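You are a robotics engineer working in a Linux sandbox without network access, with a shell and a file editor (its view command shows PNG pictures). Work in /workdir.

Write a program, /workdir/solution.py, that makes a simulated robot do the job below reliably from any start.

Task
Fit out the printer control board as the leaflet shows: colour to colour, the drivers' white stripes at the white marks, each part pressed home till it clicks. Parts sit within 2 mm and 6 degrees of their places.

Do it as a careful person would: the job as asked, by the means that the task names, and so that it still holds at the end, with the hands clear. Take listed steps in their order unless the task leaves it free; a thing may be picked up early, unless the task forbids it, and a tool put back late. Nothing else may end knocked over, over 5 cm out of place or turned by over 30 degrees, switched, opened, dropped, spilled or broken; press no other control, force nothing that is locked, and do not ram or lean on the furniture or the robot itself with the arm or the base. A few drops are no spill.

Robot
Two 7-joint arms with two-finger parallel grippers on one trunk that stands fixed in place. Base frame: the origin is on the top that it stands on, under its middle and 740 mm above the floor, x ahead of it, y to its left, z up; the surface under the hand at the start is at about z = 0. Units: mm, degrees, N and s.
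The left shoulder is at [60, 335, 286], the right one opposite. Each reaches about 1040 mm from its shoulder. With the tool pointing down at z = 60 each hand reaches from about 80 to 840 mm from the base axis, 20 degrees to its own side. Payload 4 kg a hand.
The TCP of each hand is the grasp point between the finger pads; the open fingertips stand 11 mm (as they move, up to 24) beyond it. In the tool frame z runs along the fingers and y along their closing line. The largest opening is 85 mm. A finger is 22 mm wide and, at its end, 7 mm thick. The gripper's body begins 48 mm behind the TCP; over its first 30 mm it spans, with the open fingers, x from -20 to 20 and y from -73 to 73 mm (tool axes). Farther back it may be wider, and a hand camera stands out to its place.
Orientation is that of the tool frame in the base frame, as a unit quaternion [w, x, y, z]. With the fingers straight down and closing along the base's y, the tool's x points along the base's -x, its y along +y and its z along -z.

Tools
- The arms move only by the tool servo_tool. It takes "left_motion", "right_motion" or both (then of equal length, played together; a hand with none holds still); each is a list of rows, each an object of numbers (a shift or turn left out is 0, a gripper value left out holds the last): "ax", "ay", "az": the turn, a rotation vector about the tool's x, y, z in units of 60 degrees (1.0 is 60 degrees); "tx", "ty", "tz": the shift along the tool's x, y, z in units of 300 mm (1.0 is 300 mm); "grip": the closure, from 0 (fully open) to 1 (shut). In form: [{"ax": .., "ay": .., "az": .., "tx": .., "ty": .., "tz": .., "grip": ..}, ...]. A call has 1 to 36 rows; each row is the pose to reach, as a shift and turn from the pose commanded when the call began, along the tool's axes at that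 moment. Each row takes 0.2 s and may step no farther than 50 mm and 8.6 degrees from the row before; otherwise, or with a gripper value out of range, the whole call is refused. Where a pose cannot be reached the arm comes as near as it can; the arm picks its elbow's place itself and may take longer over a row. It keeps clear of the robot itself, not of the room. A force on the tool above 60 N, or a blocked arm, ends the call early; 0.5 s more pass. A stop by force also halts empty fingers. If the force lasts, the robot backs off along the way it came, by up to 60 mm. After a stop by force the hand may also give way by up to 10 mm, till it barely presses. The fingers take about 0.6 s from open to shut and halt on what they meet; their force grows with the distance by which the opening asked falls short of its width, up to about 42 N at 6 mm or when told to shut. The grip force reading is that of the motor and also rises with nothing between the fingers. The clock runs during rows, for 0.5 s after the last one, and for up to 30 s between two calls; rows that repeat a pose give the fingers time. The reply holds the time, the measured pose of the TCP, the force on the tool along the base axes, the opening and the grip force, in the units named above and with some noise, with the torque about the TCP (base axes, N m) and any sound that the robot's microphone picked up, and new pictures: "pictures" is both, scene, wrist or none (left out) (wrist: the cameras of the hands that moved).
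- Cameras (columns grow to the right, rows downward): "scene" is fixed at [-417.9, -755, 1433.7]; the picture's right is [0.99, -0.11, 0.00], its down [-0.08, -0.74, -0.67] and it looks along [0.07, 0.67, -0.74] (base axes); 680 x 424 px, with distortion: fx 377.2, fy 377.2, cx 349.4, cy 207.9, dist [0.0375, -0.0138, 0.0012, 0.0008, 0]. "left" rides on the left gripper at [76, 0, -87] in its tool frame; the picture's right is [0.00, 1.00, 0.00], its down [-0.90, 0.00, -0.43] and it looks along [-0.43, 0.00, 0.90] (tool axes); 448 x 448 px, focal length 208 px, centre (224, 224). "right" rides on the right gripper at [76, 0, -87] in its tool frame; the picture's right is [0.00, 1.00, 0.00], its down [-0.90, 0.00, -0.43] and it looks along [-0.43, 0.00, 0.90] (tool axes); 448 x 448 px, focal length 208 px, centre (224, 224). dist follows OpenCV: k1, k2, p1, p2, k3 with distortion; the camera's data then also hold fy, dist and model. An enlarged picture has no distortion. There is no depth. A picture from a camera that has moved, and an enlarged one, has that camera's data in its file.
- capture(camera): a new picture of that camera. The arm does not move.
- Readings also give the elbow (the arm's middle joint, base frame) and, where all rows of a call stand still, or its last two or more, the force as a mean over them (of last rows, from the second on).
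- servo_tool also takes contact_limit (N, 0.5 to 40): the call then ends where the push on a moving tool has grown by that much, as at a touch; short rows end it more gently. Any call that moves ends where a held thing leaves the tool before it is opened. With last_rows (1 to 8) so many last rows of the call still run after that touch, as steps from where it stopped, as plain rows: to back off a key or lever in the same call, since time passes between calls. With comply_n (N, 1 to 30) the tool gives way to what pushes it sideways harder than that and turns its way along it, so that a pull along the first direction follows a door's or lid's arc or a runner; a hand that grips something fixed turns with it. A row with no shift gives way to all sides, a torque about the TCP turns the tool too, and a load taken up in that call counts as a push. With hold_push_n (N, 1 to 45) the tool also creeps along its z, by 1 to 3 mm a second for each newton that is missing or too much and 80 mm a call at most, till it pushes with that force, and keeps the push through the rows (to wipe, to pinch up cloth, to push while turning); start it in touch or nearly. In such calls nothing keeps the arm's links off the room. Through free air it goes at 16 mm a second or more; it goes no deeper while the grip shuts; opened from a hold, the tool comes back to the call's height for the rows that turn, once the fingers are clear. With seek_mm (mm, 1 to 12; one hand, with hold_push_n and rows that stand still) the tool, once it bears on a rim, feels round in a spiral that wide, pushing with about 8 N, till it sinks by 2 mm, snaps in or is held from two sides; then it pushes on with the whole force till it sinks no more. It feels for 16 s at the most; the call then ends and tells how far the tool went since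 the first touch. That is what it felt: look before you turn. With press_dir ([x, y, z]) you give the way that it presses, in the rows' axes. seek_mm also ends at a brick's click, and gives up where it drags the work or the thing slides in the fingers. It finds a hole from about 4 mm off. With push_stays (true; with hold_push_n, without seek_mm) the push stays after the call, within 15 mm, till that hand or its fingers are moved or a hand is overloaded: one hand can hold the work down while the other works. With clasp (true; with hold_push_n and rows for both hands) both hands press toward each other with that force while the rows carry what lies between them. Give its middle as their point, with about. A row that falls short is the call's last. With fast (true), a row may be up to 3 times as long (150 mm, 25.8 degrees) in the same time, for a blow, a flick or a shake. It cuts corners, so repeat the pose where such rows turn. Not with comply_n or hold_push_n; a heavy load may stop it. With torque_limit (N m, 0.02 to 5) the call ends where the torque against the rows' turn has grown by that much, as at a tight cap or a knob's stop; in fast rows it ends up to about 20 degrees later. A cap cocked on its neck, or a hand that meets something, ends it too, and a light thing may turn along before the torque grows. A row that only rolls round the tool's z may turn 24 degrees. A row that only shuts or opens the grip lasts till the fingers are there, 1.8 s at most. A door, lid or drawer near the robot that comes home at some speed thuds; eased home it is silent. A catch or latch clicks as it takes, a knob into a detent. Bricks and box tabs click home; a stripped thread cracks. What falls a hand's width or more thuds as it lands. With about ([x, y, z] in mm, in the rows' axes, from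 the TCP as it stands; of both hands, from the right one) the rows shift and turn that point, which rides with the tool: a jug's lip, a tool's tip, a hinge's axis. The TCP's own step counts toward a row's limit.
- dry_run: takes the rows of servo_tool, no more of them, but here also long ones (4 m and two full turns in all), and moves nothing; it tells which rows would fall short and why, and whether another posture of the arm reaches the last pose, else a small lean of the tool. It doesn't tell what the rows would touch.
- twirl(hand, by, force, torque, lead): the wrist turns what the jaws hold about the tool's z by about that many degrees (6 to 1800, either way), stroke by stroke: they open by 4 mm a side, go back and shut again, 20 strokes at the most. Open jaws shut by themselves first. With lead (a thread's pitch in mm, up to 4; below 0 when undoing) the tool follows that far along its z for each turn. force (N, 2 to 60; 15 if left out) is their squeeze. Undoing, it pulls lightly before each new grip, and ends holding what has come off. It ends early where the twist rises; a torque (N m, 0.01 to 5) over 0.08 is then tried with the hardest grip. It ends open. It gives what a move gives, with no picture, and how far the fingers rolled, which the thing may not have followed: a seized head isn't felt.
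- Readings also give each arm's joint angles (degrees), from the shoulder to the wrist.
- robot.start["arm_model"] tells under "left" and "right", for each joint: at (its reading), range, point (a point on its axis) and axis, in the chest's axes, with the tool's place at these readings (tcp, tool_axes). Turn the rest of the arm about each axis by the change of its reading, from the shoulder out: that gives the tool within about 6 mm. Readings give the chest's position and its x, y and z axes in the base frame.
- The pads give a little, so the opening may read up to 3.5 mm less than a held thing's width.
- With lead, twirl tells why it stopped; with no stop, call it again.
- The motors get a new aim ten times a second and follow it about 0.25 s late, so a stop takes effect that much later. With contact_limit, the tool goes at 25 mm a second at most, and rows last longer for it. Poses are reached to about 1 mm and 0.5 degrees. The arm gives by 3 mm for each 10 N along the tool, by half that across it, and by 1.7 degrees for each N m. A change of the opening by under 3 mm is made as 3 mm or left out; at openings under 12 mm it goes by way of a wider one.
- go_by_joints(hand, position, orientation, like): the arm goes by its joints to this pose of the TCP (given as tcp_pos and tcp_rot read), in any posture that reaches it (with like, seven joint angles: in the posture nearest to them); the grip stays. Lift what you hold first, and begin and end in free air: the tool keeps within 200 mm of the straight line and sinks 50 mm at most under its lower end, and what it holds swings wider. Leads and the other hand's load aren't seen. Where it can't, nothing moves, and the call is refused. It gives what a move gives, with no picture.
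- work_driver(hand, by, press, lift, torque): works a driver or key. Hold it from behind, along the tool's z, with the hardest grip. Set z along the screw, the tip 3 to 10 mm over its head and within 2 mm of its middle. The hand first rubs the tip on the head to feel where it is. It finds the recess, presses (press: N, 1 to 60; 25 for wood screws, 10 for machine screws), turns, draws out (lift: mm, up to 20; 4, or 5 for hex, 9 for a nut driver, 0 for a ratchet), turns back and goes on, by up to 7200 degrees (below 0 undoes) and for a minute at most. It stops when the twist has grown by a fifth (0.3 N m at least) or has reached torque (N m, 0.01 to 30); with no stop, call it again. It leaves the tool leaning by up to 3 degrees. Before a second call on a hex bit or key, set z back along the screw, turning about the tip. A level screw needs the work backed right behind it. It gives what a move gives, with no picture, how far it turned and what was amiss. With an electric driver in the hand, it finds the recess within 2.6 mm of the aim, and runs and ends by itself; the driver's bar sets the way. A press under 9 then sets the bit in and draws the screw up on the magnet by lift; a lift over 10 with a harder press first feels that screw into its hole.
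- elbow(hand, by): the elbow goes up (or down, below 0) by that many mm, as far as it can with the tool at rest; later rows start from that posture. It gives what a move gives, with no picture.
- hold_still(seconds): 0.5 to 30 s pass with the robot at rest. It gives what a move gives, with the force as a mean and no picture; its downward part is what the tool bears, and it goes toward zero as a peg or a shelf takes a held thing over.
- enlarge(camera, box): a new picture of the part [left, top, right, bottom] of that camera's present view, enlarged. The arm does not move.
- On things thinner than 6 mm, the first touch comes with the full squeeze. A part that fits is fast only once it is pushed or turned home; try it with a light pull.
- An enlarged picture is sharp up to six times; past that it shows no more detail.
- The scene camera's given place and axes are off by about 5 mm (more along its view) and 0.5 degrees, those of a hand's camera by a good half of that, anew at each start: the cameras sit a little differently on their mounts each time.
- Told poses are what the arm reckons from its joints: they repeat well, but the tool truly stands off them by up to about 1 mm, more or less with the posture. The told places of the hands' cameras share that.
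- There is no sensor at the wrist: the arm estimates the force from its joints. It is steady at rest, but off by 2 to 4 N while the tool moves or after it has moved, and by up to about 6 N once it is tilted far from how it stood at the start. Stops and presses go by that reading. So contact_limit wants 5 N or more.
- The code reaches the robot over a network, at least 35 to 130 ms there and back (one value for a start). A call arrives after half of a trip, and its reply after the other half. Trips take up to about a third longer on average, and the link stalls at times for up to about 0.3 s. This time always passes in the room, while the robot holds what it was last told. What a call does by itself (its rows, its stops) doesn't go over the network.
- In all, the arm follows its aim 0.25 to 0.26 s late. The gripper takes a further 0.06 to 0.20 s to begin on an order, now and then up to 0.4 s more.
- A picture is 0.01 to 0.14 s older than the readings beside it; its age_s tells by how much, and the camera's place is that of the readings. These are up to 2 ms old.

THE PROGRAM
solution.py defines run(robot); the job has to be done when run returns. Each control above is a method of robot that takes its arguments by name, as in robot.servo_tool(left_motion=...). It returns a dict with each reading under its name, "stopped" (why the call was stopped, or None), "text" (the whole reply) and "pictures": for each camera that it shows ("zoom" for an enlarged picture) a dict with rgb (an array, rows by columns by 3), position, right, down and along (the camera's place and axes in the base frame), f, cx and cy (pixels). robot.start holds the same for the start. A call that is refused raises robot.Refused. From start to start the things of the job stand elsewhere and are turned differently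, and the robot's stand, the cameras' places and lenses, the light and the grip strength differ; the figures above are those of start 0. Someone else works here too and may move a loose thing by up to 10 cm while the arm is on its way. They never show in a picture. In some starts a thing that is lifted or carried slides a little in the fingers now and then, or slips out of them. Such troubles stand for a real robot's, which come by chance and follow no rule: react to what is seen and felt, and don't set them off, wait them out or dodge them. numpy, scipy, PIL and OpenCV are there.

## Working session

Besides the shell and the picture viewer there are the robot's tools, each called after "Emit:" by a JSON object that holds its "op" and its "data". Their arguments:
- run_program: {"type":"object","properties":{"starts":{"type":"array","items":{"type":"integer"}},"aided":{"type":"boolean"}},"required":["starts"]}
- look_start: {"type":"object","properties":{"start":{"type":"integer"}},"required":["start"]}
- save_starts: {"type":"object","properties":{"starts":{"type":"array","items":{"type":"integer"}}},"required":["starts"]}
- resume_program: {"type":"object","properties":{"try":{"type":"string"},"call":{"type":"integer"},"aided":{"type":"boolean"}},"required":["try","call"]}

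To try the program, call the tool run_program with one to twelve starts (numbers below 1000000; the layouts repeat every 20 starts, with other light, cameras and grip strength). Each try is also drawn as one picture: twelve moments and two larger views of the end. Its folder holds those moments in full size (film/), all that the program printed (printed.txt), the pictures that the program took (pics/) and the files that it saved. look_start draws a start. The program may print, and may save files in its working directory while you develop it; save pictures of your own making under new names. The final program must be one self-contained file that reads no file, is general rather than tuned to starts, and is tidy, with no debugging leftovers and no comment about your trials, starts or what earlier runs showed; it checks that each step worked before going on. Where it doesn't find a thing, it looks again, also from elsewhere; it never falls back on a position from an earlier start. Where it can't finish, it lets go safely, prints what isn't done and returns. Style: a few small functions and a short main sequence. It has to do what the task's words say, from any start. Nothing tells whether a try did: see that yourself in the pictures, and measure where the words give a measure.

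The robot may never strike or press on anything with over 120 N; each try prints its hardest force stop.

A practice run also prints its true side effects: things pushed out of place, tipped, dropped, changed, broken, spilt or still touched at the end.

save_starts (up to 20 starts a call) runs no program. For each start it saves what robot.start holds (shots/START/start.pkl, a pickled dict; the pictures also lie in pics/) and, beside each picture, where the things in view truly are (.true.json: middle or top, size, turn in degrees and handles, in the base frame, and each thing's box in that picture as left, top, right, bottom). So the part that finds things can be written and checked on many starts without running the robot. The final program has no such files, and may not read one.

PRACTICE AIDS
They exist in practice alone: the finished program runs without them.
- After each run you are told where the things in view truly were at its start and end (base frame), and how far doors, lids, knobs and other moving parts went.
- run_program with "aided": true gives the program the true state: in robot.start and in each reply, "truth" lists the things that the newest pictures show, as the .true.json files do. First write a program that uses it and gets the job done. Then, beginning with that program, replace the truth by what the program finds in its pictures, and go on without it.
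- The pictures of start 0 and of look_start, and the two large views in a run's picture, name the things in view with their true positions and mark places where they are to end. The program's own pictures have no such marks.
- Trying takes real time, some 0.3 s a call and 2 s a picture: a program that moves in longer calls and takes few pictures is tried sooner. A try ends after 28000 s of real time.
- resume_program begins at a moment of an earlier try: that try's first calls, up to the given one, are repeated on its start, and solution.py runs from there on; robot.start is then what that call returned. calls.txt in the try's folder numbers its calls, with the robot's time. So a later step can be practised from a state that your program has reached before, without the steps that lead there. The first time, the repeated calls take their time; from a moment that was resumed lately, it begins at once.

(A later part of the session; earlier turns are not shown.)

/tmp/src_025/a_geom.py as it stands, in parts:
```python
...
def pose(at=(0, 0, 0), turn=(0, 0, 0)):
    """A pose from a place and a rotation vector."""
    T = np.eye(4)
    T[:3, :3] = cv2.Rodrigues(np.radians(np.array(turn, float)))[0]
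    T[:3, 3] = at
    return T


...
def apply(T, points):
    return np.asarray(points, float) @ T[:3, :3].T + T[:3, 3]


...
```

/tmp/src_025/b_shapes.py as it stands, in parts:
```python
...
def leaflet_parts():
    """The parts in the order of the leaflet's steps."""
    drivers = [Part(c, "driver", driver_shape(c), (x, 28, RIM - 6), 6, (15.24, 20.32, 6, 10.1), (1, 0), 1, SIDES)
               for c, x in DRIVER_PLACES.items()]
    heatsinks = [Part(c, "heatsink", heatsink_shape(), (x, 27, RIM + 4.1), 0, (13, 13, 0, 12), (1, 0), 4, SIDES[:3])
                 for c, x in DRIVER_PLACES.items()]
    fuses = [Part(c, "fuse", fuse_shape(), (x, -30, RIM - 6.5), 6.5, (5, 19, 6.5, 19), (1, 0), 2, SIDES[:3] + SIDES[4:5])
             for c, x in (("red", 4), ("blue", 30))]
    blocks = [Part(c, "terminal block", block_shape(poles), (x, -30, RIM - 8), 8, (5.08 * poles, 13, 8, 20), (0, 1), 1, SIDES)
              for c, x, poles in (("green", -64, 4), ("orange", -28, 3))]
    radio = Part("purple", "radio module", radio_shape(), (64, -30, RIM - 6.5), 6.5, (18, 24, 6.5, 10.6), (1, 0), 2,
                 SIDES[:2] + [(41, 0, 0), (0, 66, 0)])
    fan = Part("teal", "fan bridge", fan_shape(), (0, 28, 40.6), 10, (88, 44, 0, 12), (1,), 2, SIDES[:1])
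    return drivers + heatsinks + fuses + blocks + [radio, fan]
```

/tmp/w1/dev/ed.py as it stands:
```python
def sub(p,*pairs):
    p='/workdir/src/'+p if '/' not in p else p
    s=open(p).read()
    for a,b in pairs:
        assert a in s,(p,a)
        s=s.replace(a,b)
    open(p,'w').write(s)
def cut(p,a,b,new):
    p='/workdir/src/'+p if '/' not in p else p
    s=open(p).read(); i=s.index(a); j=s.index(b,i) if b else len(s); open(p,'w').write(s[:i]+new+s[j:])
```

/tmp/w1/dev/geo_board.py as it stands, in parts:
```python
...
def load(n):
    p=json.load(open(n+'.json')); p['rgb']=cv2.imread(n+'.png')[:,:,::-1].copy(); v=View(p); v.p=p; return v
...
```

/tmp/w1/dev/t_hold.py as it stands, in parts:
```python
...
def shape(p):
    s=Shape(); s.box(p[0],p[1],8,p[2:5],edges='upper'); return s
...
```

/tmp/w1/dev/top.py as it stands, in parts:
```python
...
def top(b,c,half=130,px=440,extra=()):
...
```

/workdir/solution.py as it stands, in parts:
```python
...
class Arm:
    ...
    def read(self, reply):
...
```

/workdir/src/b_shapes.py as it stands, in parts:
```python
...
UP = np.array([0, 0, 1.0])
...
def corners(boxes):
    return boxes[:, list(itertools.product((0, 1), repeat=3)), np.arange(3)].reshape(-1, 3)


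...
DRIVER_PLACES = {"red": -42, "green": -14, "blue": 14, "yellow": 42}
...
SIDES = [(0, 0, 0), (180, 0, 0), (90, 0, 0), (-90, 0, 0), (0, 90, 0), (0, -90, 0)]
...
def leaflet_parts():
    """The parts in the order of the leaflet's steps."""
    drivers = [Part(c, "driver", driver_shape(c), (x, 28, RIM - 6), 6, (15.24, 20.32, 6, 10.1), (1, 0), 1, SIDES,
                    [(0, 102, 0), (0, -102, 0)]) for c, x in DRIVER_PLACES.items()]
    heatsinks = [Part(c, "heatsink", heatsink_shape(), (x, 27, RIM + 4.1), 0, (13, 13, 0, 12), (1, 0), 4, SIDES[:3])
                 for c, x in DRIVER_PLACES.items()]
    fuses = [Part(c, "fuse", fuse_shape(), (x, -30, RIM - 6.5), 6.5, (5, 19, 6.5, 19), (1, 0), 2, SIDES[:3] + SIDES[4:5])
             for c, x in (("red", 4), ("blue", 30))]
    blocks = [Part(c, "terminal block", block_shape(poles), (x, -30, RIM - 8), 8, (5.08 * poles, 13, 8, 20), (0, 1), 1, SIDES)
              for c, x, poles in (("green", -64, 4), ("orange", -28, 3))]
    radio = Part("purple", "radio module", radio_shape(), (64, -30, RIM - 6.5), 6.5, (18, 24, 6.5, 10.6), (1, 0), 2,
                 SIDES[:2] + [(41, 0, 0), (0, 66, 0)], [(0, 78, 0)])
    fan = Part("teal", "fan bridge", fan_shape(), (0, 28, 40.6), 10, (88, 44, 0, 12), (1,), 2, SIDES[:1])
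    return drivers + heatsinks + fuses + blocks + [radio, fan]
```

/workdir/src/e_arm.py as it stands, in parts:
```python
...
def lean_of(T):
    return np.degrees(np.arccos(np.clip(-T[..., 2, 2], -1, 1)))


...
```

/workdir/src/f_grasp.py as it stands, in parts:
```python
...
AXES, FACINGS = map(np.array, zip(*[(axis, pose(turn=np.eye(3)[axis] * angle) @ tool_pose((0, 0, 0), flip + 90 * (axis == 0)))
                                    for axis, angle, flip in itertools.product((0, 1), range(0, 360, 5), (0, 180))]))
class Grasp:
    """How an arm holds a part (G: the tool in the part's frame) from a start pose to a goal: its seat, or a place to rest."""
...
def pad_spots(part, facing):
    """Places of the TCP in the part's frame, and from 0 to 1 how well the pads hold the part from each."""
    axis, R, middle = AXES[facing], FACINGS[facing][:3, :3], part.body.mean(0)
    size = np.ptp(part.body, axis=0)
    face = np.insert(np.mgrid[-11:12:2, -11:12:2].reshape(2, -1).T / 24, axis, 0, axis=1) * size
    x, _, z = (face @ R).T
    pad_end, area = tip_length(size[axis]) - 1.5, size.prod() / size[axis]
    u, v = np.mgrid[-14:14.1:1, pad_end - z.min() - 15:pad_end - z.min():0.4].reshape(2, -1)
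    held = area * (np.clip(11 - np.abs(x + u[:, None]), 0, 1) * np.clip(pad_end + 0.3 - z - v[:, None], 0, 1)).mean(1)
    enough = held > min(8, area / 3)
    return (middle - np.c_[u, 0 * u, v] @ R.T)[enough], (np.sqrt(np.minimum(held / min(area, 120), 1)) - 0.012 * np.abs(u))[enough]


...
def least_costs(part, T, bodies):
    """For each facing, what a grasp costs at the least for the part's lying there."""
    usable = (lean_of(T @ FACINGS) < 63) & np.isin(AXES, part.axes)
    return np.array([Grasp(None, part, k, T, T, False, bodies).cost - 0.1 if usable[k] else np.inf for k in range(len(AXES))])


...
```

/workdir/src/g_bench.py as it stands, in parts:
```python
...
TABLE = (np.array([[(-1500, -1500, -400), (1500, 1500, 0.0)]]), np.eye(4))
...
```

```bash
cd /workdir; cat src/g_bench.py; ./build.sh dev/dbg.py dev/dbg2.py dev/dbg3.py; python3 -c "import ast;ast.parse(open('solution.py').read())"
```

```text
# ---------------------------------------------------------------- what stands on the bench

TABLE = (np.array([[(-1500, -1500, -400), (1500, 1500, 0.0)]]), np.eye(4))
SURROUNDS = 190  # how far round a place one look searches


class Bench:
    """The arms and all that is known of the things around them."""

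    def __init__(self, robot):
        self.robot = robot
        self.board, self.trays, self.scenery = None, [], []
        self.looked, self.barred = [], []  # tool poses of past looks; bodies where nothing could be laid down
        self.arms = [Arm(robot, side, self.scenery) for side in ("left", "right")]
        self.parts = leaflet_parts()

    def part_pose(self, part):
        for arm in self.arms:
            if arm.grasp and arm.grasp.part is part:
                return arm.tool @ arm.held
        return shifted(self.board @ part.seat, part.proud * UP) if part.inserted else part.T

    def missing(self):
        return [part for part in self.parts if self.part_pose(part) is None]

    def clicked(self):
        """Is one part more fast on the board than the finished ones?"""
        return sum(arm.clicks for arm in self.arms) > sum(part.done for part in self.parts)

    def seats(self, part):
        return [self.board @ part.seat @ turn for turn in part.turns]

    def holders(self, part):
        """The poses of a fuse in the holders of its tray."""
        return [T @ pose((x, y, HOLDER - part.travel)) @ turn for shape, T in self.trays for x, y in FUSE_HOLDERS for turn in part.turns
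                if shape is TRAYS[1] and part.kind == "fuse"]

    def bodies(self, without=None):
        things = [(part.shape.boxes, self.part_pose(part)) for part in self.parts if part is not without]
        things += [(BOARD.boxes, self.board)] + [(shape.boxes, T) for shape, T in self.trays]
        return [TABLE] + self.scenery + [(boxes, T) for boxes, T in things if T is not None]

    def make_room(self, arm):
        self.arms[arm is self.arms[0]].park(self.bodies())

    def go(self, arm, T, opening=None):
        self.make_room(arm)
        arm.travel(T, self.bodies(arm.grasp and arm.grasp.part), None if arm.grasp else opening)

    def go_look(self, arm, target, distance, leans, unlike=(), above=10):
        """Take the camera to look at a target, from a side unlike that of the given tool poses."""
        def merit(T):
            return min([gap(T, other)[1] for other in unlike] + [110]) / 25 - arm.awkwardness(T) - gap(T, arm.tool)[1] / 300

        self.make_room(arm)
        poses = [arm.viewpoint(target, distance, yaw, lean, above) for yaw in range(0, 360, 15) for lean in leans]
        poses = (T for T in sorted(poses, key=merit, reverse=True)
                 if merit(T) > -np.inf and clearance(hand_boxes(85), T, self.bodies())[0] > 9)
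        for T in itertools.islice(poses, 12):
            if arm.reaches(T):
                return self.go(arm, T, 85)
        raise Setback(f"the {arm.side} arm finds no place to look from")

    def nearer_arm(self, point):
        return min(self.arms, key=lambda arm: abs(np.linalg.norm((point - arm.shoulder)[:2]) - 380))

    def blocked(self, view, without=None):
        """The view, knowing what stands in the way of a part (or, with none, of the board)."""
        skipped = [TABLE[0]] + [BOARD.boxes] * (without is None)
        view.blockers = [body for body in self.bodies(without) if not any(body[0] is boxes for boxes in skipped)]
        return view

    def mask(self, view, part):
        """Two layers: the part's colour, and the pixels that count since no other known thing explains them."""
        known = view.paint(BOARD, self.board, colour=part.colour)
        for other in self.parts:
            T = self.part_pose(other)
            if other is not part and T is not None and view.pixel_size(T[:3, 3]) * view.f > other.radius:
                known |= view.paint(other.shape, T, colour="any")
        counts = view.clear * (1 - cv2.dilate(known, np.ones((5, 5))))
        return np.dstack([view.mask(part.colour) * counts, counts]).astype(np.float32)

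    def likeness(self, part, T, view):
        return likeness(part, T, [view], [self.mask(view, part)])


def level(T, z=0):
    """The pose set upright at the height z."""
    return pose((*T[:2, 3], z), (0, 0, yaw_of(T @ DOWN)))


def look_for_board(bench, arm, places, rough=False):
    """Find the board afresh: from where the hand is, else from high over these places."""
    for place in [None] + places:
        if place is not None:
            bench.go_look(arm, place, 400, (0, -15), [arm.tool])
        score, B = spot_board(arm.wide())
        if score > 0.25:
            bench.board = B
            if rough or sight_board(bench, arm, 20, np.arange(-6, 6.1, 1.5), (0,))[1] > 0.45:
                return
    raise Setback("the control board is not to be seen")


def sight_board(bench, arm, span, turns, depths):
    """Measure the whole board in one picture; gives its pose in the camera's frame and how well it matched."""
    view = bench.blocked(arm.zoom(apply(bench.board, (0, 0, PCB)), 100))
    B = search(BOARD, bench.board, view, span, turns, depths=depths)
    B = fit(BOARD, B, [view], (5, 5, 5, 2, 2, 2), reaches=(4, 3, 2, 2, 2))
    match = edge_match(BOARD, B, [view])
    if match > 0.45:
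        bench.board = level(B)
    return inv(view.T) @ B, match


def track_board(bench, view, span):
    """Correct the board's pose by what this view shows of it; True if it matches."""
    B = fit(BOARD, search(BOARD, bench.board, bench.blocked(view), span), [view], (2, 2, 0.7, 0.05, 0.05, 0.5), level(bench.board))
    found = edge_match(BOARD, B, [view]) > 0.3
    if found:
        bench.board = B
    return found


def track_trays(bench, view):
    """Correct the trays' poses by what this view shows of them."""
    for i, (shape, T) in enumerate(bench.trays):
        view.blockers = [body for body in bench.blocked(view).blockers if body[0] is not shape.boxes]
        if len(view.outline(shape, T)[0]) < 30:
            continue
        near, far = (fit(shape, start, [view], (spread, spread, 0.05, 0.02, 0.02, 0.4), T, reaches=(7, 5, 3, 2))
                     for start, spread in ((T, 1.5), (search(shape, T, view, 7), 5)))
        found = far if edge_match(shape, far, [view]) > edge_match(shape, near, [view]) + 0.1 else near
        if edge_match(shape, found, [view]) > 0.3:
            bench.trays[i] = shape, found


def hand_eye(sightings, board):
    """The camera's mount and the board's pose that agree best with the board as seen from several tool poses."""
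    marks = np.array([(x, y, 20) for x in (-50, 50) for y in (-50, 50)])

    def solution(x):
        return MOUNT @ pose(x[:3], x[3:6]), board @ pose(x[6:9], x[9:])

    def misses(x):
        mount, B = solution(x)
        seen = [apply(tool @ mount @ T, marks) - apply(B, marks) for tool, T in sightings]
        return np.r_[np.ravel(seen) / 0.5, x[:3] / [3, 3, 8], x[3:6] / 0.4, x[8] / 0.1, x[9:11] / 0.1]

    mount, board = solution(least_squares(misses, np.zeros(12), loss="soft_l1").x)
    return mount, level(board)


def calibrate(bench, arm):
    """Find how the camera sits on the hand; gives wide views taken on the way."""
    sightings, views, misses = [], [], 0
    while len(sightings) < 5:
        centre, distance = apply(bench.board, (0, 0, PCB)), (320, 320, 210, 210, 170)[len(sightings)]
        bench.go_look(arm, centre, distance, (-15, 0, 15), bench.looked[-3:])
        bench.looked.append(arm.tool)
        span, turns = (8, (0,)) if sightings else (20, np.arange(-6, 6.1, 1.5))
        seen, match = sight_board(bench, arm, span, turns, np.arange(-18, 19, 4.5))
        if match > 0.45:
            sightings.append((arm.tool, seen))
            views += [(arm.tool, arm.wide())] if distance > 200 else []
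        elif misses < 6:
            look_for_board(bench, arm, [centre], rough=True)
            sightings, misses = [], misses + 1
        else:
            raise Setback("the control board cannot be measured")
    arm.mount, bench.board = hand_eye(sightings, bench.board)
    for tool, view in views:
        view.T = tool @ arm.mount
    return [view for _, view in views]


def survey(bench):
    """Find the board, calibrate both hands on it, and find the leaflet and the trays."""
    first = [arm.view(arm.lens) for arm in bench.arms]
    score, bench.board = max((spot_board(view) for view in first), key=lambda found: found[0])
    if score < 0.3:
        between_hands = sum(arm.home[:3, 3] for arm in bench.arms) * [0.4, 0.4, 0]
        bench.board = None
        look_for_board(bench, bench.nearer_arm(between_hands), [between_hands + (0, y, 0) for y in (0, 0, 150, -150)], rough=True)
    views = [view for arm in bench.arms for view in persist(bench, 4, calibrate, arm)]
    for arm, view in zip(bench.arms, first):
        view.T = view.T @ inv(MOUNT) @ arm.mount
    for _ in range(4):
        leaflet = spot_leaflet(first + views, bench.board[:3, 3])
        bench.trays = tell_trays(*spot_trays(first + views, bench.board[:3, 3]))
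        if leaflet and len(bench.trays) == 2:
            break
        arm = bench.nearer_arm(bench.board[:3, 3])
        bench.go_look(arm, bench.board[:3, 3], 450, (-15, 0, 15), [arm.tool])
        views.append(arm.wide())
    bench.scenery += [leaflet] if leaflet else []
    for _ in range(2):
        if bench.missing():
            identify(bench, [persist(bench, 3, look_around, apply(T, (0, 0, 12))) for _, T in bench.trays])


def look_around(bench, centre):
    """Look at a place from two sides, and closely at all unexplained colour; gives the place and the views by side."""
    arm, stations = bench.nearer_arm(centre), []
    for _ in range(2):
        bench.go_look(arm, centre, 270, (-20,), bench.looked[-2:], above=16)
        bench.looked.append(arm.tool)
        wide = arm.wide()
        forget_moved(bench, wide, centre)
        wide.blockers = []
        stations.append([wide] + close_ups(bench, arm, wide, centre))
    renew_trays(bench, [views[0] for views in stations], centre)
    return centre, stations


def renew_trays(bench, views, centre):
    """Take a tray to have moved where these views show it clearly better at another place near by."""
    for found, (i, (shape, old)) in itertools.product(spot_trays(views, centre)[0], enumerate(bench.trays)):
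        T = min((found, found @ pose(turn=(0, 0, 180))), key=lambda T: gap(T, old)[1])
        if gap(T, old)[0] < 150 and edge_match(shape, T, views) > max(0.4, edge_match(shape, old, views) + 0.2):
            bench.trays[i] = shape, T


def forget_moved(bench, view, centre):
    for part in bench.parts:
        if part.T is not None and np.linalg.norm(part.centre() - centre) < SURROUNDS and bench.blocked(view, part).shows(
                apply(part.T, part.body)).all():
            cover = Glimpse(view, bench.mask(view, part), part.centre(), part.radius).overlap(part.shape, part.T)[8:13, 8:13].max()
            if cover < 0.2 and edge_match(part.shape, search(part.shape, part.T, view, 4), [view]) < 0.45:
                part.lose(part.centre())


def close_ups(bench, arm, wide, centre):
    zooms = []
    for part in {part.colour: part for part in bench.missing()}.values():
        radius = max(24, 1.3 * part.radius)
        blurred = cv2.GaussianBlur(bench.mask(wide, part)[..., 0], (0, 0), radius / 6 / wide.pixel_size(centre))
        points = wide.on_plane(cv2.connectedComponentsWithStats((blurred > 0.13).astype(np.uint8))[3][1:], 14)
        seat = apply(bench.board @ part.seat, part.middle)
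        points = np.vstack([seat, points]) if np.linalg.norm(seat - centre) < 90 else points
        for point in points[wide.shows(points) & (np.linalg.norm(points - centre, axis=1) < SURROUNDS)][:8]:
            if not any(frames(zoom, point, radius) and zoom.pixel_size(point) < radius / 70 for zoom in zooms):
                zooms.append(arm.zoom(point, radius))
    return zooms


def frames(view, point, radius):
    return view.inside(view.project(point), radius / view.pixel_size(point))


def sightings_of(bench, part, turns, centre, stations):
    """(score, pose, part, views) for each spot of the part's colour that one look shows."""
    masks = {view: bench.mask(view, part) for views in stations for view in views}
    floors = [TABLE, (BOARD.boxes[:2], bench.board)] + [(shape.boxes[:1], T) for shape, T in bench.trays]
    for spot in colour_spots([[(v, masks[v][..., 0].copy()) for v in views] for views in stations], centre, SURROUNDS, part.radius):
        views = [min((v for v in views if frames(v, spot, part.radius)), key=lambda v: v.pixel_size(spot), default=views[0])
                 for views in stations]
        yield *recognise(part, spot, views, [masks[view] for view in views], turns, floors), part, views


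def identify(bench, looks):
    """Try each missing part at each spot of its colour, first as it would rest, then at any turn; the best matches win."""
    for turns, enough in ((resting_turns, 0.6), (any_turns, 0.54)):
        found = [seen for part in bench.missing() for look in looks for seen in sightings_of(bench, part, turns(part), *look)]
        for score, T, part, views in sorted(found, key=lambda seen: -seen[0]):
            if score > enough and part.T is None and all(
                    np.linalg.norm(apply(T, part.middle) - other.centre()) > 9 for other in bench.parts if other.T is not None):
                part.T = laid_down(bench, part, T, views)


def laid_down(bench, part, T, views):
    """The pose set square on its face and on the level that carries it, where it is near to that."""
    centre, face = apply(T, part.middle), np.round(T[2, :3])
    if np.abs(face).sum() != 1 or face @ T[2, :3] < np.cos(np.radians(6)):
        return T
    T = nudged(T, np.r_[0, 0, 0, np.degrees(np.cross(T[:3, :3] @ face, UP))], centre)
    holders = [apply(B, box.mean(0)) for shape, B in bench.trays if shape is TRAYS[1] for box in shape.boxes[1:]]
    in_holder = any(np.linalg.norm((holder - centre)[:2]) < 3 for holder in holders)
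    drop = np.array([HOLDER - part.travel] if in_holder else [0, 8, PCB]) - apply(T, corners(part.shape.boxes))[:, 2].min()
    if np.abs(drop).min() > 2.5:
        return T
    return fit(part.shape, shifted(T, min(drop, key=abs) * UP), views, (2, 2, 0.02, 0.02, 0.02, 3))


def find_part(bench, part):
    """Look where the part was last, then at the trays and the board, then round about."""
    places = [] if part.last_seen is None else [part.last_seen]
    places += [apply(T, (0, 0, 12)) for T in [T for _, T in bench.trays] + [bench.board]]
    around = [places[0] + (x, y, 0) for x, y in ((0, 200), (0, -200), (-100, 0))]
    for place in places[:1] + places + around:
        try:
            identify(bench, [look_around(bench, place)])
        except Setback:
            continue
        if part.T is not None:
            return
    part.vain_searches += 1
    raise Setback(f"the {part.name} is not to be seen")
```

```bash
cd /workdir; cat > dev/t_up.py <<'E'
exec(open('dev/top.py').read().split("if __name__")[0])
def lay(p,R,at):
    T=R@pose(-p.middle); return pose(np.array(at)-apply(T,corners(p.shape.boxes))[:,2].min()*UP)@T
p=leaflet_parts()[0]
T=lay(p,pose(turn=(180,0,0)),(0,0,0))
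c=least_costs(p,T,[TABLE])
for k in np.flatnonzero(np.isfinite(c)): print('ax',AXES[k],'lean',lean_of(T@FACINGS[k]).round(),c[k].round(2), end=' | ')
print()
for turn in [(90,0,0),(100,0,0),(110,0,0),(120,0,0),(0,90,0),(0,102,0),(0,110,0),(0,120,0)]:
    G=lay(p,pose(turn=turn),(0,0,0)); d=least_costs(p,G,[TABLE])
    o=[]
    for k in np.flatnonzero(np.isfinite(c+d)):
        g=Grasp(None,p,k,T,G,False,[TABLE]); o.append((int(AXES[k]),int(lean_of(T@FACINGS[k]).round()),int(lean_of(G@FACINGS[k]).round()),round(float(g.cost),1)))
    print(turn,sorted(set(o)))
E
timeout 300 python3 dev/t_up.py
```

```text
ax 0 lean 15.0 3.0 | ax 0 lean 15.0 3.0 | ax 0 lean 10.0 2.34 | ax 0 lean 10.0 2.34 | ax 0 lean 5.0 1.93 | ax 0 lean 5.0 1.93 | ax 0 lean 0.0 1.38 | ax 0 lean 0.0 1.38 | ax 0 lean 5.0 1.93 | ax 0 lean 5.0 1.93 | ax 0 lean 10.0 2.34 | ax 0 lean 10.0 2.34 | ax 0 lean 15.0 3.0 | ax 0 lean 15.0 3.0 | ax 1 lean 15.0 2.99 | ax 1 lean 15.0 2.99 | ax 1 lean 10.0 2.27 | ax 1 lean 10.0 2.27 | ax 1 lean 5.0 1.86 | ax 1 lean 5.0 1.86 | ax 1 lean 0.0 1.38 | ax 1 lean 0.0 1.38 | ax 1 lean 5.0 1.86 | ax 1 lean 5.0 1.86 | ax 1 lean 10.0 2.27 | ax 1 lean 10.0 2.27 | ax 1 lean 15.0 2.99 | ax 1 lean 15.0 2.99 | 
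(90, 0, 0) []
(100, 0, 0) []
(110, 0, 0) [(0, 10, 60, 2.4), (0, 15, 55, inf)]
(120, 0, 0) [(0, 0, 60, 1.4), (0, 5, 55, 1.9), (0, 10, 50, 2.3), (0, 10, 50, inf), (0, 15, 45, 2.6)]
(0, 90, 0) []
(0, 102, 0) [(1, 15, 63, inf)]
(0, 110, 0) [(1, 10, 60, inf), (1, 15, 55, inf)]
(0, 120, 0) [(1, 0, 60, 1.5), (1, 5, 55, 2.2), (1, 10, 50, inf), (1, 15, 45, inf)]
```

```bash
cd /workdir; python3 - <<'E'
exec(open('dev/ed.py').read())
sub('src/f_grasp.py',("""    enough = held > min(8, area / 3)
    return (middle - np.c_[u, 0 * u, v] @ R.T)[enough], (np.sqrt(np.minimum(held / min(area, 120), 1)) - 0.012 * np.abs(u))[enough]
""","""    worth = np.sqrt(np.minimum(held / min(area, 120), 1)) - 0.012 * np.abs(u) - (held < 8)
    return (middle - np.c_[u, 0 * u, v] @ R.T)[held > 3.5], worth[held > 3.5]
"""))
E
python3 - <<'E'
exec(open('/workdir/dev/load.py').read()) if 0 else None
E
cd /workdir; cat dev/load.py | head -20; timeout 300 python3 dev/t_up.py
```

```text
import glob as _g
for _f in sorted(_g.glob('/workdir/src/[a-z]_*.py')): exec(compile(open(_f).read(),_f,'exec'))
import pickle,json,time,sys,glob
np.set_printoptions(precision=2,suppress=True,linewidth=170)
class Rb: pass
def fake(s):
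    r=Rb(); r.start=pickle.load(open(f'/workdir/shots/{s}/start.pkl','rb')); return r
def truth(s): return {t['name']:t for c in ('left','right','scene') for t in json.load(open(f'/workdir/shots/{s}/pics/000_{c}.true.json'))['things']}
def overlay(v,*things,scale=2):
    im=cv2.resize(np.ascontiguousarray(v.rgb[:,:,::-1]),None,fx=scale,fy=scale,interpolation=cv2.INTER_CUBIC)
    for (s,T),c in zip(things,[(255,0,255),(0,255,255),(255,255,0)]*9):
        for u in v.outline(s,T)[1]: cv2.circle(im,tuple(np.round(((u+.5)*scale-.5)*16).astype(int)),16,c,-1,cv2.LINE_AA,4)
    return im
def old(name,X=np.eye(4)):
    p=json.load(open(name+'.json')); p['rgb']=cv2.imread(name+'.png')[:,:,::-1]
    t=np.array(p['tool']); t[:3,:3]=Rotation.from_matrix(np.array([p[k] for k in('right','down','along')]).T).as_matrix()@MOUNT[:3,:3].T
    v=View(p,t@MOUNT@X,np.ones(3),[(hand_boxes(p['width'])[:9],t)]); v.tool=t; return v
def pk(name,white=np.ones(3)):
    d=pickle.load(open(name,'rb')); v=View(dict(rgb=d['rgb'],f=d['f'],cx=d['c'][0]+.5,cy=d['c'][1]+.5),d['T'],d.get('white',white),d.get('screens') or d['blockers'][:1]); v.things=d['things']; v.extra=d.get('extra'); return v
def mkview(d):
ax 0 lean 60.0 5.8 | ax 0 lean 55.0 5.85 | ax 0 lean 50.0 5.87 | ax 0 lean 45.0 5.87 | ax 0 lean 45.0 5.87 | ax 0 lean 40.0 5.86 | ax 0 lean 40.0 5.86 | ax 0 lean 35.0 5.92 | ax 0 lean 35.0 5.92 | ax 0 lean 30.0 5.83 | ax 0 lean 30.0 5.83 | ax 0 lean 25.0 5.76 | ax 0 lean 25.0 5.76 | ax 0 lean 20.0 5.68 | ax 0 lean 20.0 5.68 | ax 0 lean 15.0 3.0 | ax 0 lean 15.0 3.0 | ax 0 lean 10.0 2.34 | ax 0 lean 10.0 2.34 | ax 0 lean 5.0 1.93 | ax 0 lean 5.0 1.93 | ax 0 lean 0.0 1.38 | ax 0 lean 0.0 1.38 | ax 0 lean 5.0 1.93 | ax 0 lean 5.0 1.93 | ax 0 lean 10.0 2.34 | ax 0 lean 10.0 2.34 | ax 0 lean 15.0 3.0 | ax 0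 lean 15.0 3.0 | ax 0 lean 20.0 5.68 | ax 0 lean 20.0 5.68 | ax 0 lean 25.0 5.76 | ax 0 lean 25.0 5.76 | ax 0 lean 30.0 5.83 | ax 0 lean 30.0 5.83 | ax 0 lean 35.0 5.92 | ax 0 lean 35.0 5.92 | ax 0 lean 40.0 5.86 | ax 0 lean 40.0 5.86 | ax 0 lean 45.0 5.87 | ax 0 lean 45.0 5.87 | ax 0 lean 50.0 5.87 | ax 0 lean 55.0 5.85 | ax 0 lean 60.0 5.8 | ax 1 lean 60.0 5.74 | ax 1 lean 55.0 5.79 | ax 1 lean 50.0 5.83 | ax 1 lean 45.0 5.85 | ax 1 lean 45.0 5.85 | ax 1 lean 40.0 5.84 | ax 1 lean 40.0 5.84 | ax 1 lean 35.0 5.81 | ax 1 lean 35.0 5.81 | ax 1 lean 30.0 5.81 | ax 1 lean 30.0 5.81 | ax 1 lean 25.0 5.78 | ax 1 lean 25.0 5.78 | ax 1 lean 20.0 5.63 | ax 1 lean 20.0 5.63 | ax 1 lean 15.0 2.99 | ax 1 lean 15.0 2.99 | ax 1 lean 10.0 2.27 | ax 1 lean 10.0 2.27 | ax 1 lean 5.0 1.86 | ax 1 lean 5.0 1.86 | ax 1 lean 0.0 1.38 | ax 1 lean 0.0 1.38 | ax 1 lean 5.0 1.86 | ax 1 lean 5.0 1.86 | ax 1 lean 10.0 2.27 | ax 1 lean 10.0 2.27 | ax 1 lean 15.0 2.99 | ax 1 lean 15.0 2.99 | ax 1 lean 20.0 5.63 | ax 1 lean 20.0 5.63 | ax 1 lean 25.0 5.78 | ax 1 lean 25.0 5.78 | ax 1 lean 30.0 5.81 | ax 1 lean 30.0 5.81 | ax 1 lean 35.0 5.81 | ax 1 lean 35.0 5.81 | ax 1 lean 40.0 5.84 | ax 1 lean 40.0 5.84 | ax 1 lean 45.0 5.85 | ax 1 lean 45.0 5.85 | ax 1 lean 50.0 5.83 | ax 1 lean 55.0 5.79 | ax 1 lean 60.0 5.74 | 
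(90, 0, 0) [(0, 30, 60, 5.9), (0, 35, 55, 5.9), (0, 40, 50, 5.8), (0, 40, 50, inf), (0, 45, 45, 5.7), (0, 50, 40, 5.7), (0, 55, 35, 5.7), (0, 60, 30, 5.6)]
(100, 0, 0) [(0, 20, 60, 5.7), (0, 25, 55, 5.7), (0, 30, 50, 5.7), (0, 30, 50, inf), (0, 35, 45, 5.7), (0, 40, 40, 5.7), (0, 45, 35, 5.7), (0, 50, 30, 5.7), (0, 55, 25, 5.7), (0, 60, 20, 5.6)]
(110, 0, 0) [(0, 10, 60, 2.4), (0, 15, 55, 5.6), (0, 20, 50, 5.6), (0, 20, 50, inf), (0, 25, 45, 5.6), (0, 30, 40, 5.6), (0, 35, 35, 5.7), (0, 40, 30, 5.7), (0, 45, 25, 5.7), (0, 50, 20, 5.7), (0, 55, 15, 5.7), (0, 60, 10, 5.6)]
(120, 0, 0) [(0, 0, 60, 1.4), (0, 5, 55, 1.9), (0, 10, 50, 2.3), (0, 10, 50, 6.0), (0, 15, 45, 2.6), (0, 20, 40, 5.5), (0, 25, 35, 5.6), (0, 30, 30, 5.6), (0, 35, 25, 5.7), (0, 40, 20, 5.7), (0, 45, 15, 5.7), (0, 50, 10, 5.7), (0, 55, 5, 5.7), (0, 60, 0, 5.6)]
(0, 90, 0) [(1, 30, 60, inf), (1, 35, 55, inf), (1, 40, 50, inf), (1, 45, 45, inf), (1, 50, 40, inf), (1, 55, 35, inf), (1, 60, 30, 5.8)]
(0, 102, 0) [(1, 15, 63, inf), (1, 20, 58, inf), (1, 25, 53, inf), (1, 30, 48, inf), (1, 35, 43, inf), (1, 40, 38, inf), (1, 45, 33, 5.9), (1, 50, 28, 5.7), (1, 55, 23, 5.6), (1, 60, 18, 5.5)]
(0, 110, 0) [(1, 10, 60, 6.3), (1, 15, 55, inf), (1, 20, 50, inf), (1, 25, 45, inf), (1, 30, 40, inf), (1, 35, 35, 5.9), (1, 40, 30, 5.7), (1, 45, 25, 5.7), (1, 50, 20, 5.6), (1, 55, 15, 5.6), (1, 60, 10, 5.5)]
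(0, 120, 0) [(1, 0, 60, 1.5), (1, 5, 55, 2.2), (1, 10, 50, 5.8), (1, 10, 50, inf), (1, 15, 45, inf), (1, 20, 40, inf), (1, 25, 35, inf), (1, 30, 30, 5.8), (1, 35, 25, 5.7), (1, 40, 20, 5.6), (1, 45, 15, 5.7), (1, 50, 10, 5.6), (1, 55, 5, 5.6), (1, 60, 0, 5.5)]
```

```bash
cd /workdir; python3 - <<'E'
exec(open('dev/ed.py').read())
sub('src/b_shapes.py',("""(1, 0), 1, SIDES,
                    [(0, 102, 0), (0, -102, 0)]) for c, x in DRIVER_PLACES.items()]""","""(1, 0), 1, SIDES)
               for c, x in DRIVER_PLACES.items()]"""))
E
(timeout 500 python3 dev/t_chain.py 1 2 0,1,2,3 1 > /tmp/c1.txt 2>&1 &) ; timeout 500 python3 dev/t_chain.py 2 2 0,1,2,3 1 > /tmp/c2.txt 2>&1; sleep 20; cat /tmp/c1.txt /tmp/c2.txt
```

```text
025_start36 red driver [180.   0.   0.] [ 249. -124.    5.] drag>rr7.8(90)>rF4.9
026_start37 green driver [180.   0.   0.] [316. 284.  13.] rr7.7(90)>rF4.6
026_start42 blue driver [180.   0.   0.] [ 321. -436.   13.] rr8.4(90)>rF4.5
026_start38 yellow driver [180.   0.   0.] [ 326. -428.   13.] drag>drag>drag>rr7.9(90)>rF4.4
025_start25 red driver [180.   0.   0.] [ 344. -151.   13.] lr8.1(90)>rr3.5(0)>lF0.7
026_start46 red driver [180.   0.   0.] [266. 219.  13.] drag>lr7.8(90)>rF4.5
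025_start31 green driver [180.   0.   0.] [292. 173.  13.] lr7.6(90)>lF4.5
026_start49 blue driver [180.   0.   0.] [290. 143.   5.] rr7.7(90)>rF4.6
025_start25 yellow driver [180.   0.   0.] [342. -75.  13.] lr7.9(90)>rr3.5(0)>lF0.7
```

```bash
cd /workdir; pgrep -af t_chain; cat /tmp/c1.txt /tmp/c2.txt; rm -rf /tmp/src_027; cp -r src /tmp/src_027; ./build.sh dev/dbg.py dev/dbg2.py dev/dbg3.py; wc -l solution.py; ls runs | tail -12; df -h /workdir | tail -1; free -m
```

```text
025_start36 red driver [180.   0.   0.] [ 249. -124.    5.] drag>rr7.8(90)>rF4.9
026_start37 green driver [180.   0.   0.] [316. 284.  13.] rr7.7(90)>rF4.6
026_start42 blue driver [180.   0.   0.] [ 321. -436.   13.] rr8.4(90)>rF4.5
026_start38 yellow driver [180.   0.   0.] [ 326. -428.   13.] drag>drag>drag>rr7.9(90)>rF4.4
025_start25 red driver [180.   0.   0.] [ 344. -151.   13.] lr8.1(90)>rr3.5(0)>lF0.7
026_start46 red driver [180.   0.   0.] [266. 219.  13.] drag>lr7.8(90)>rF4.5
025_start31 green driver [180.   0.   0.] [292. 173.  13.] lr7.6(90)>lF4.5
026_start49 blue driver [180.   0.   0.] [290. 143.   5.] rr7.7(90)>rF4.6
025_start25 yellow driver [180.   0.   0.] [342. -75.  13.] lr7.9(90)>rr3.5(0)>lF0.7
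1958 solution.py
025_start35
025_start36
026_start37
026_start38
026_start40
026_start41
026_start42
026_start44
026_start46
026_start49
026_start53
026_start55
/dev/vda        252G  9.1G   73G  12% /
               total        used        free      shared  buff/cache   available
Mem:            3984         326        3718          13         127        3658
Swap:              0           0           0
```

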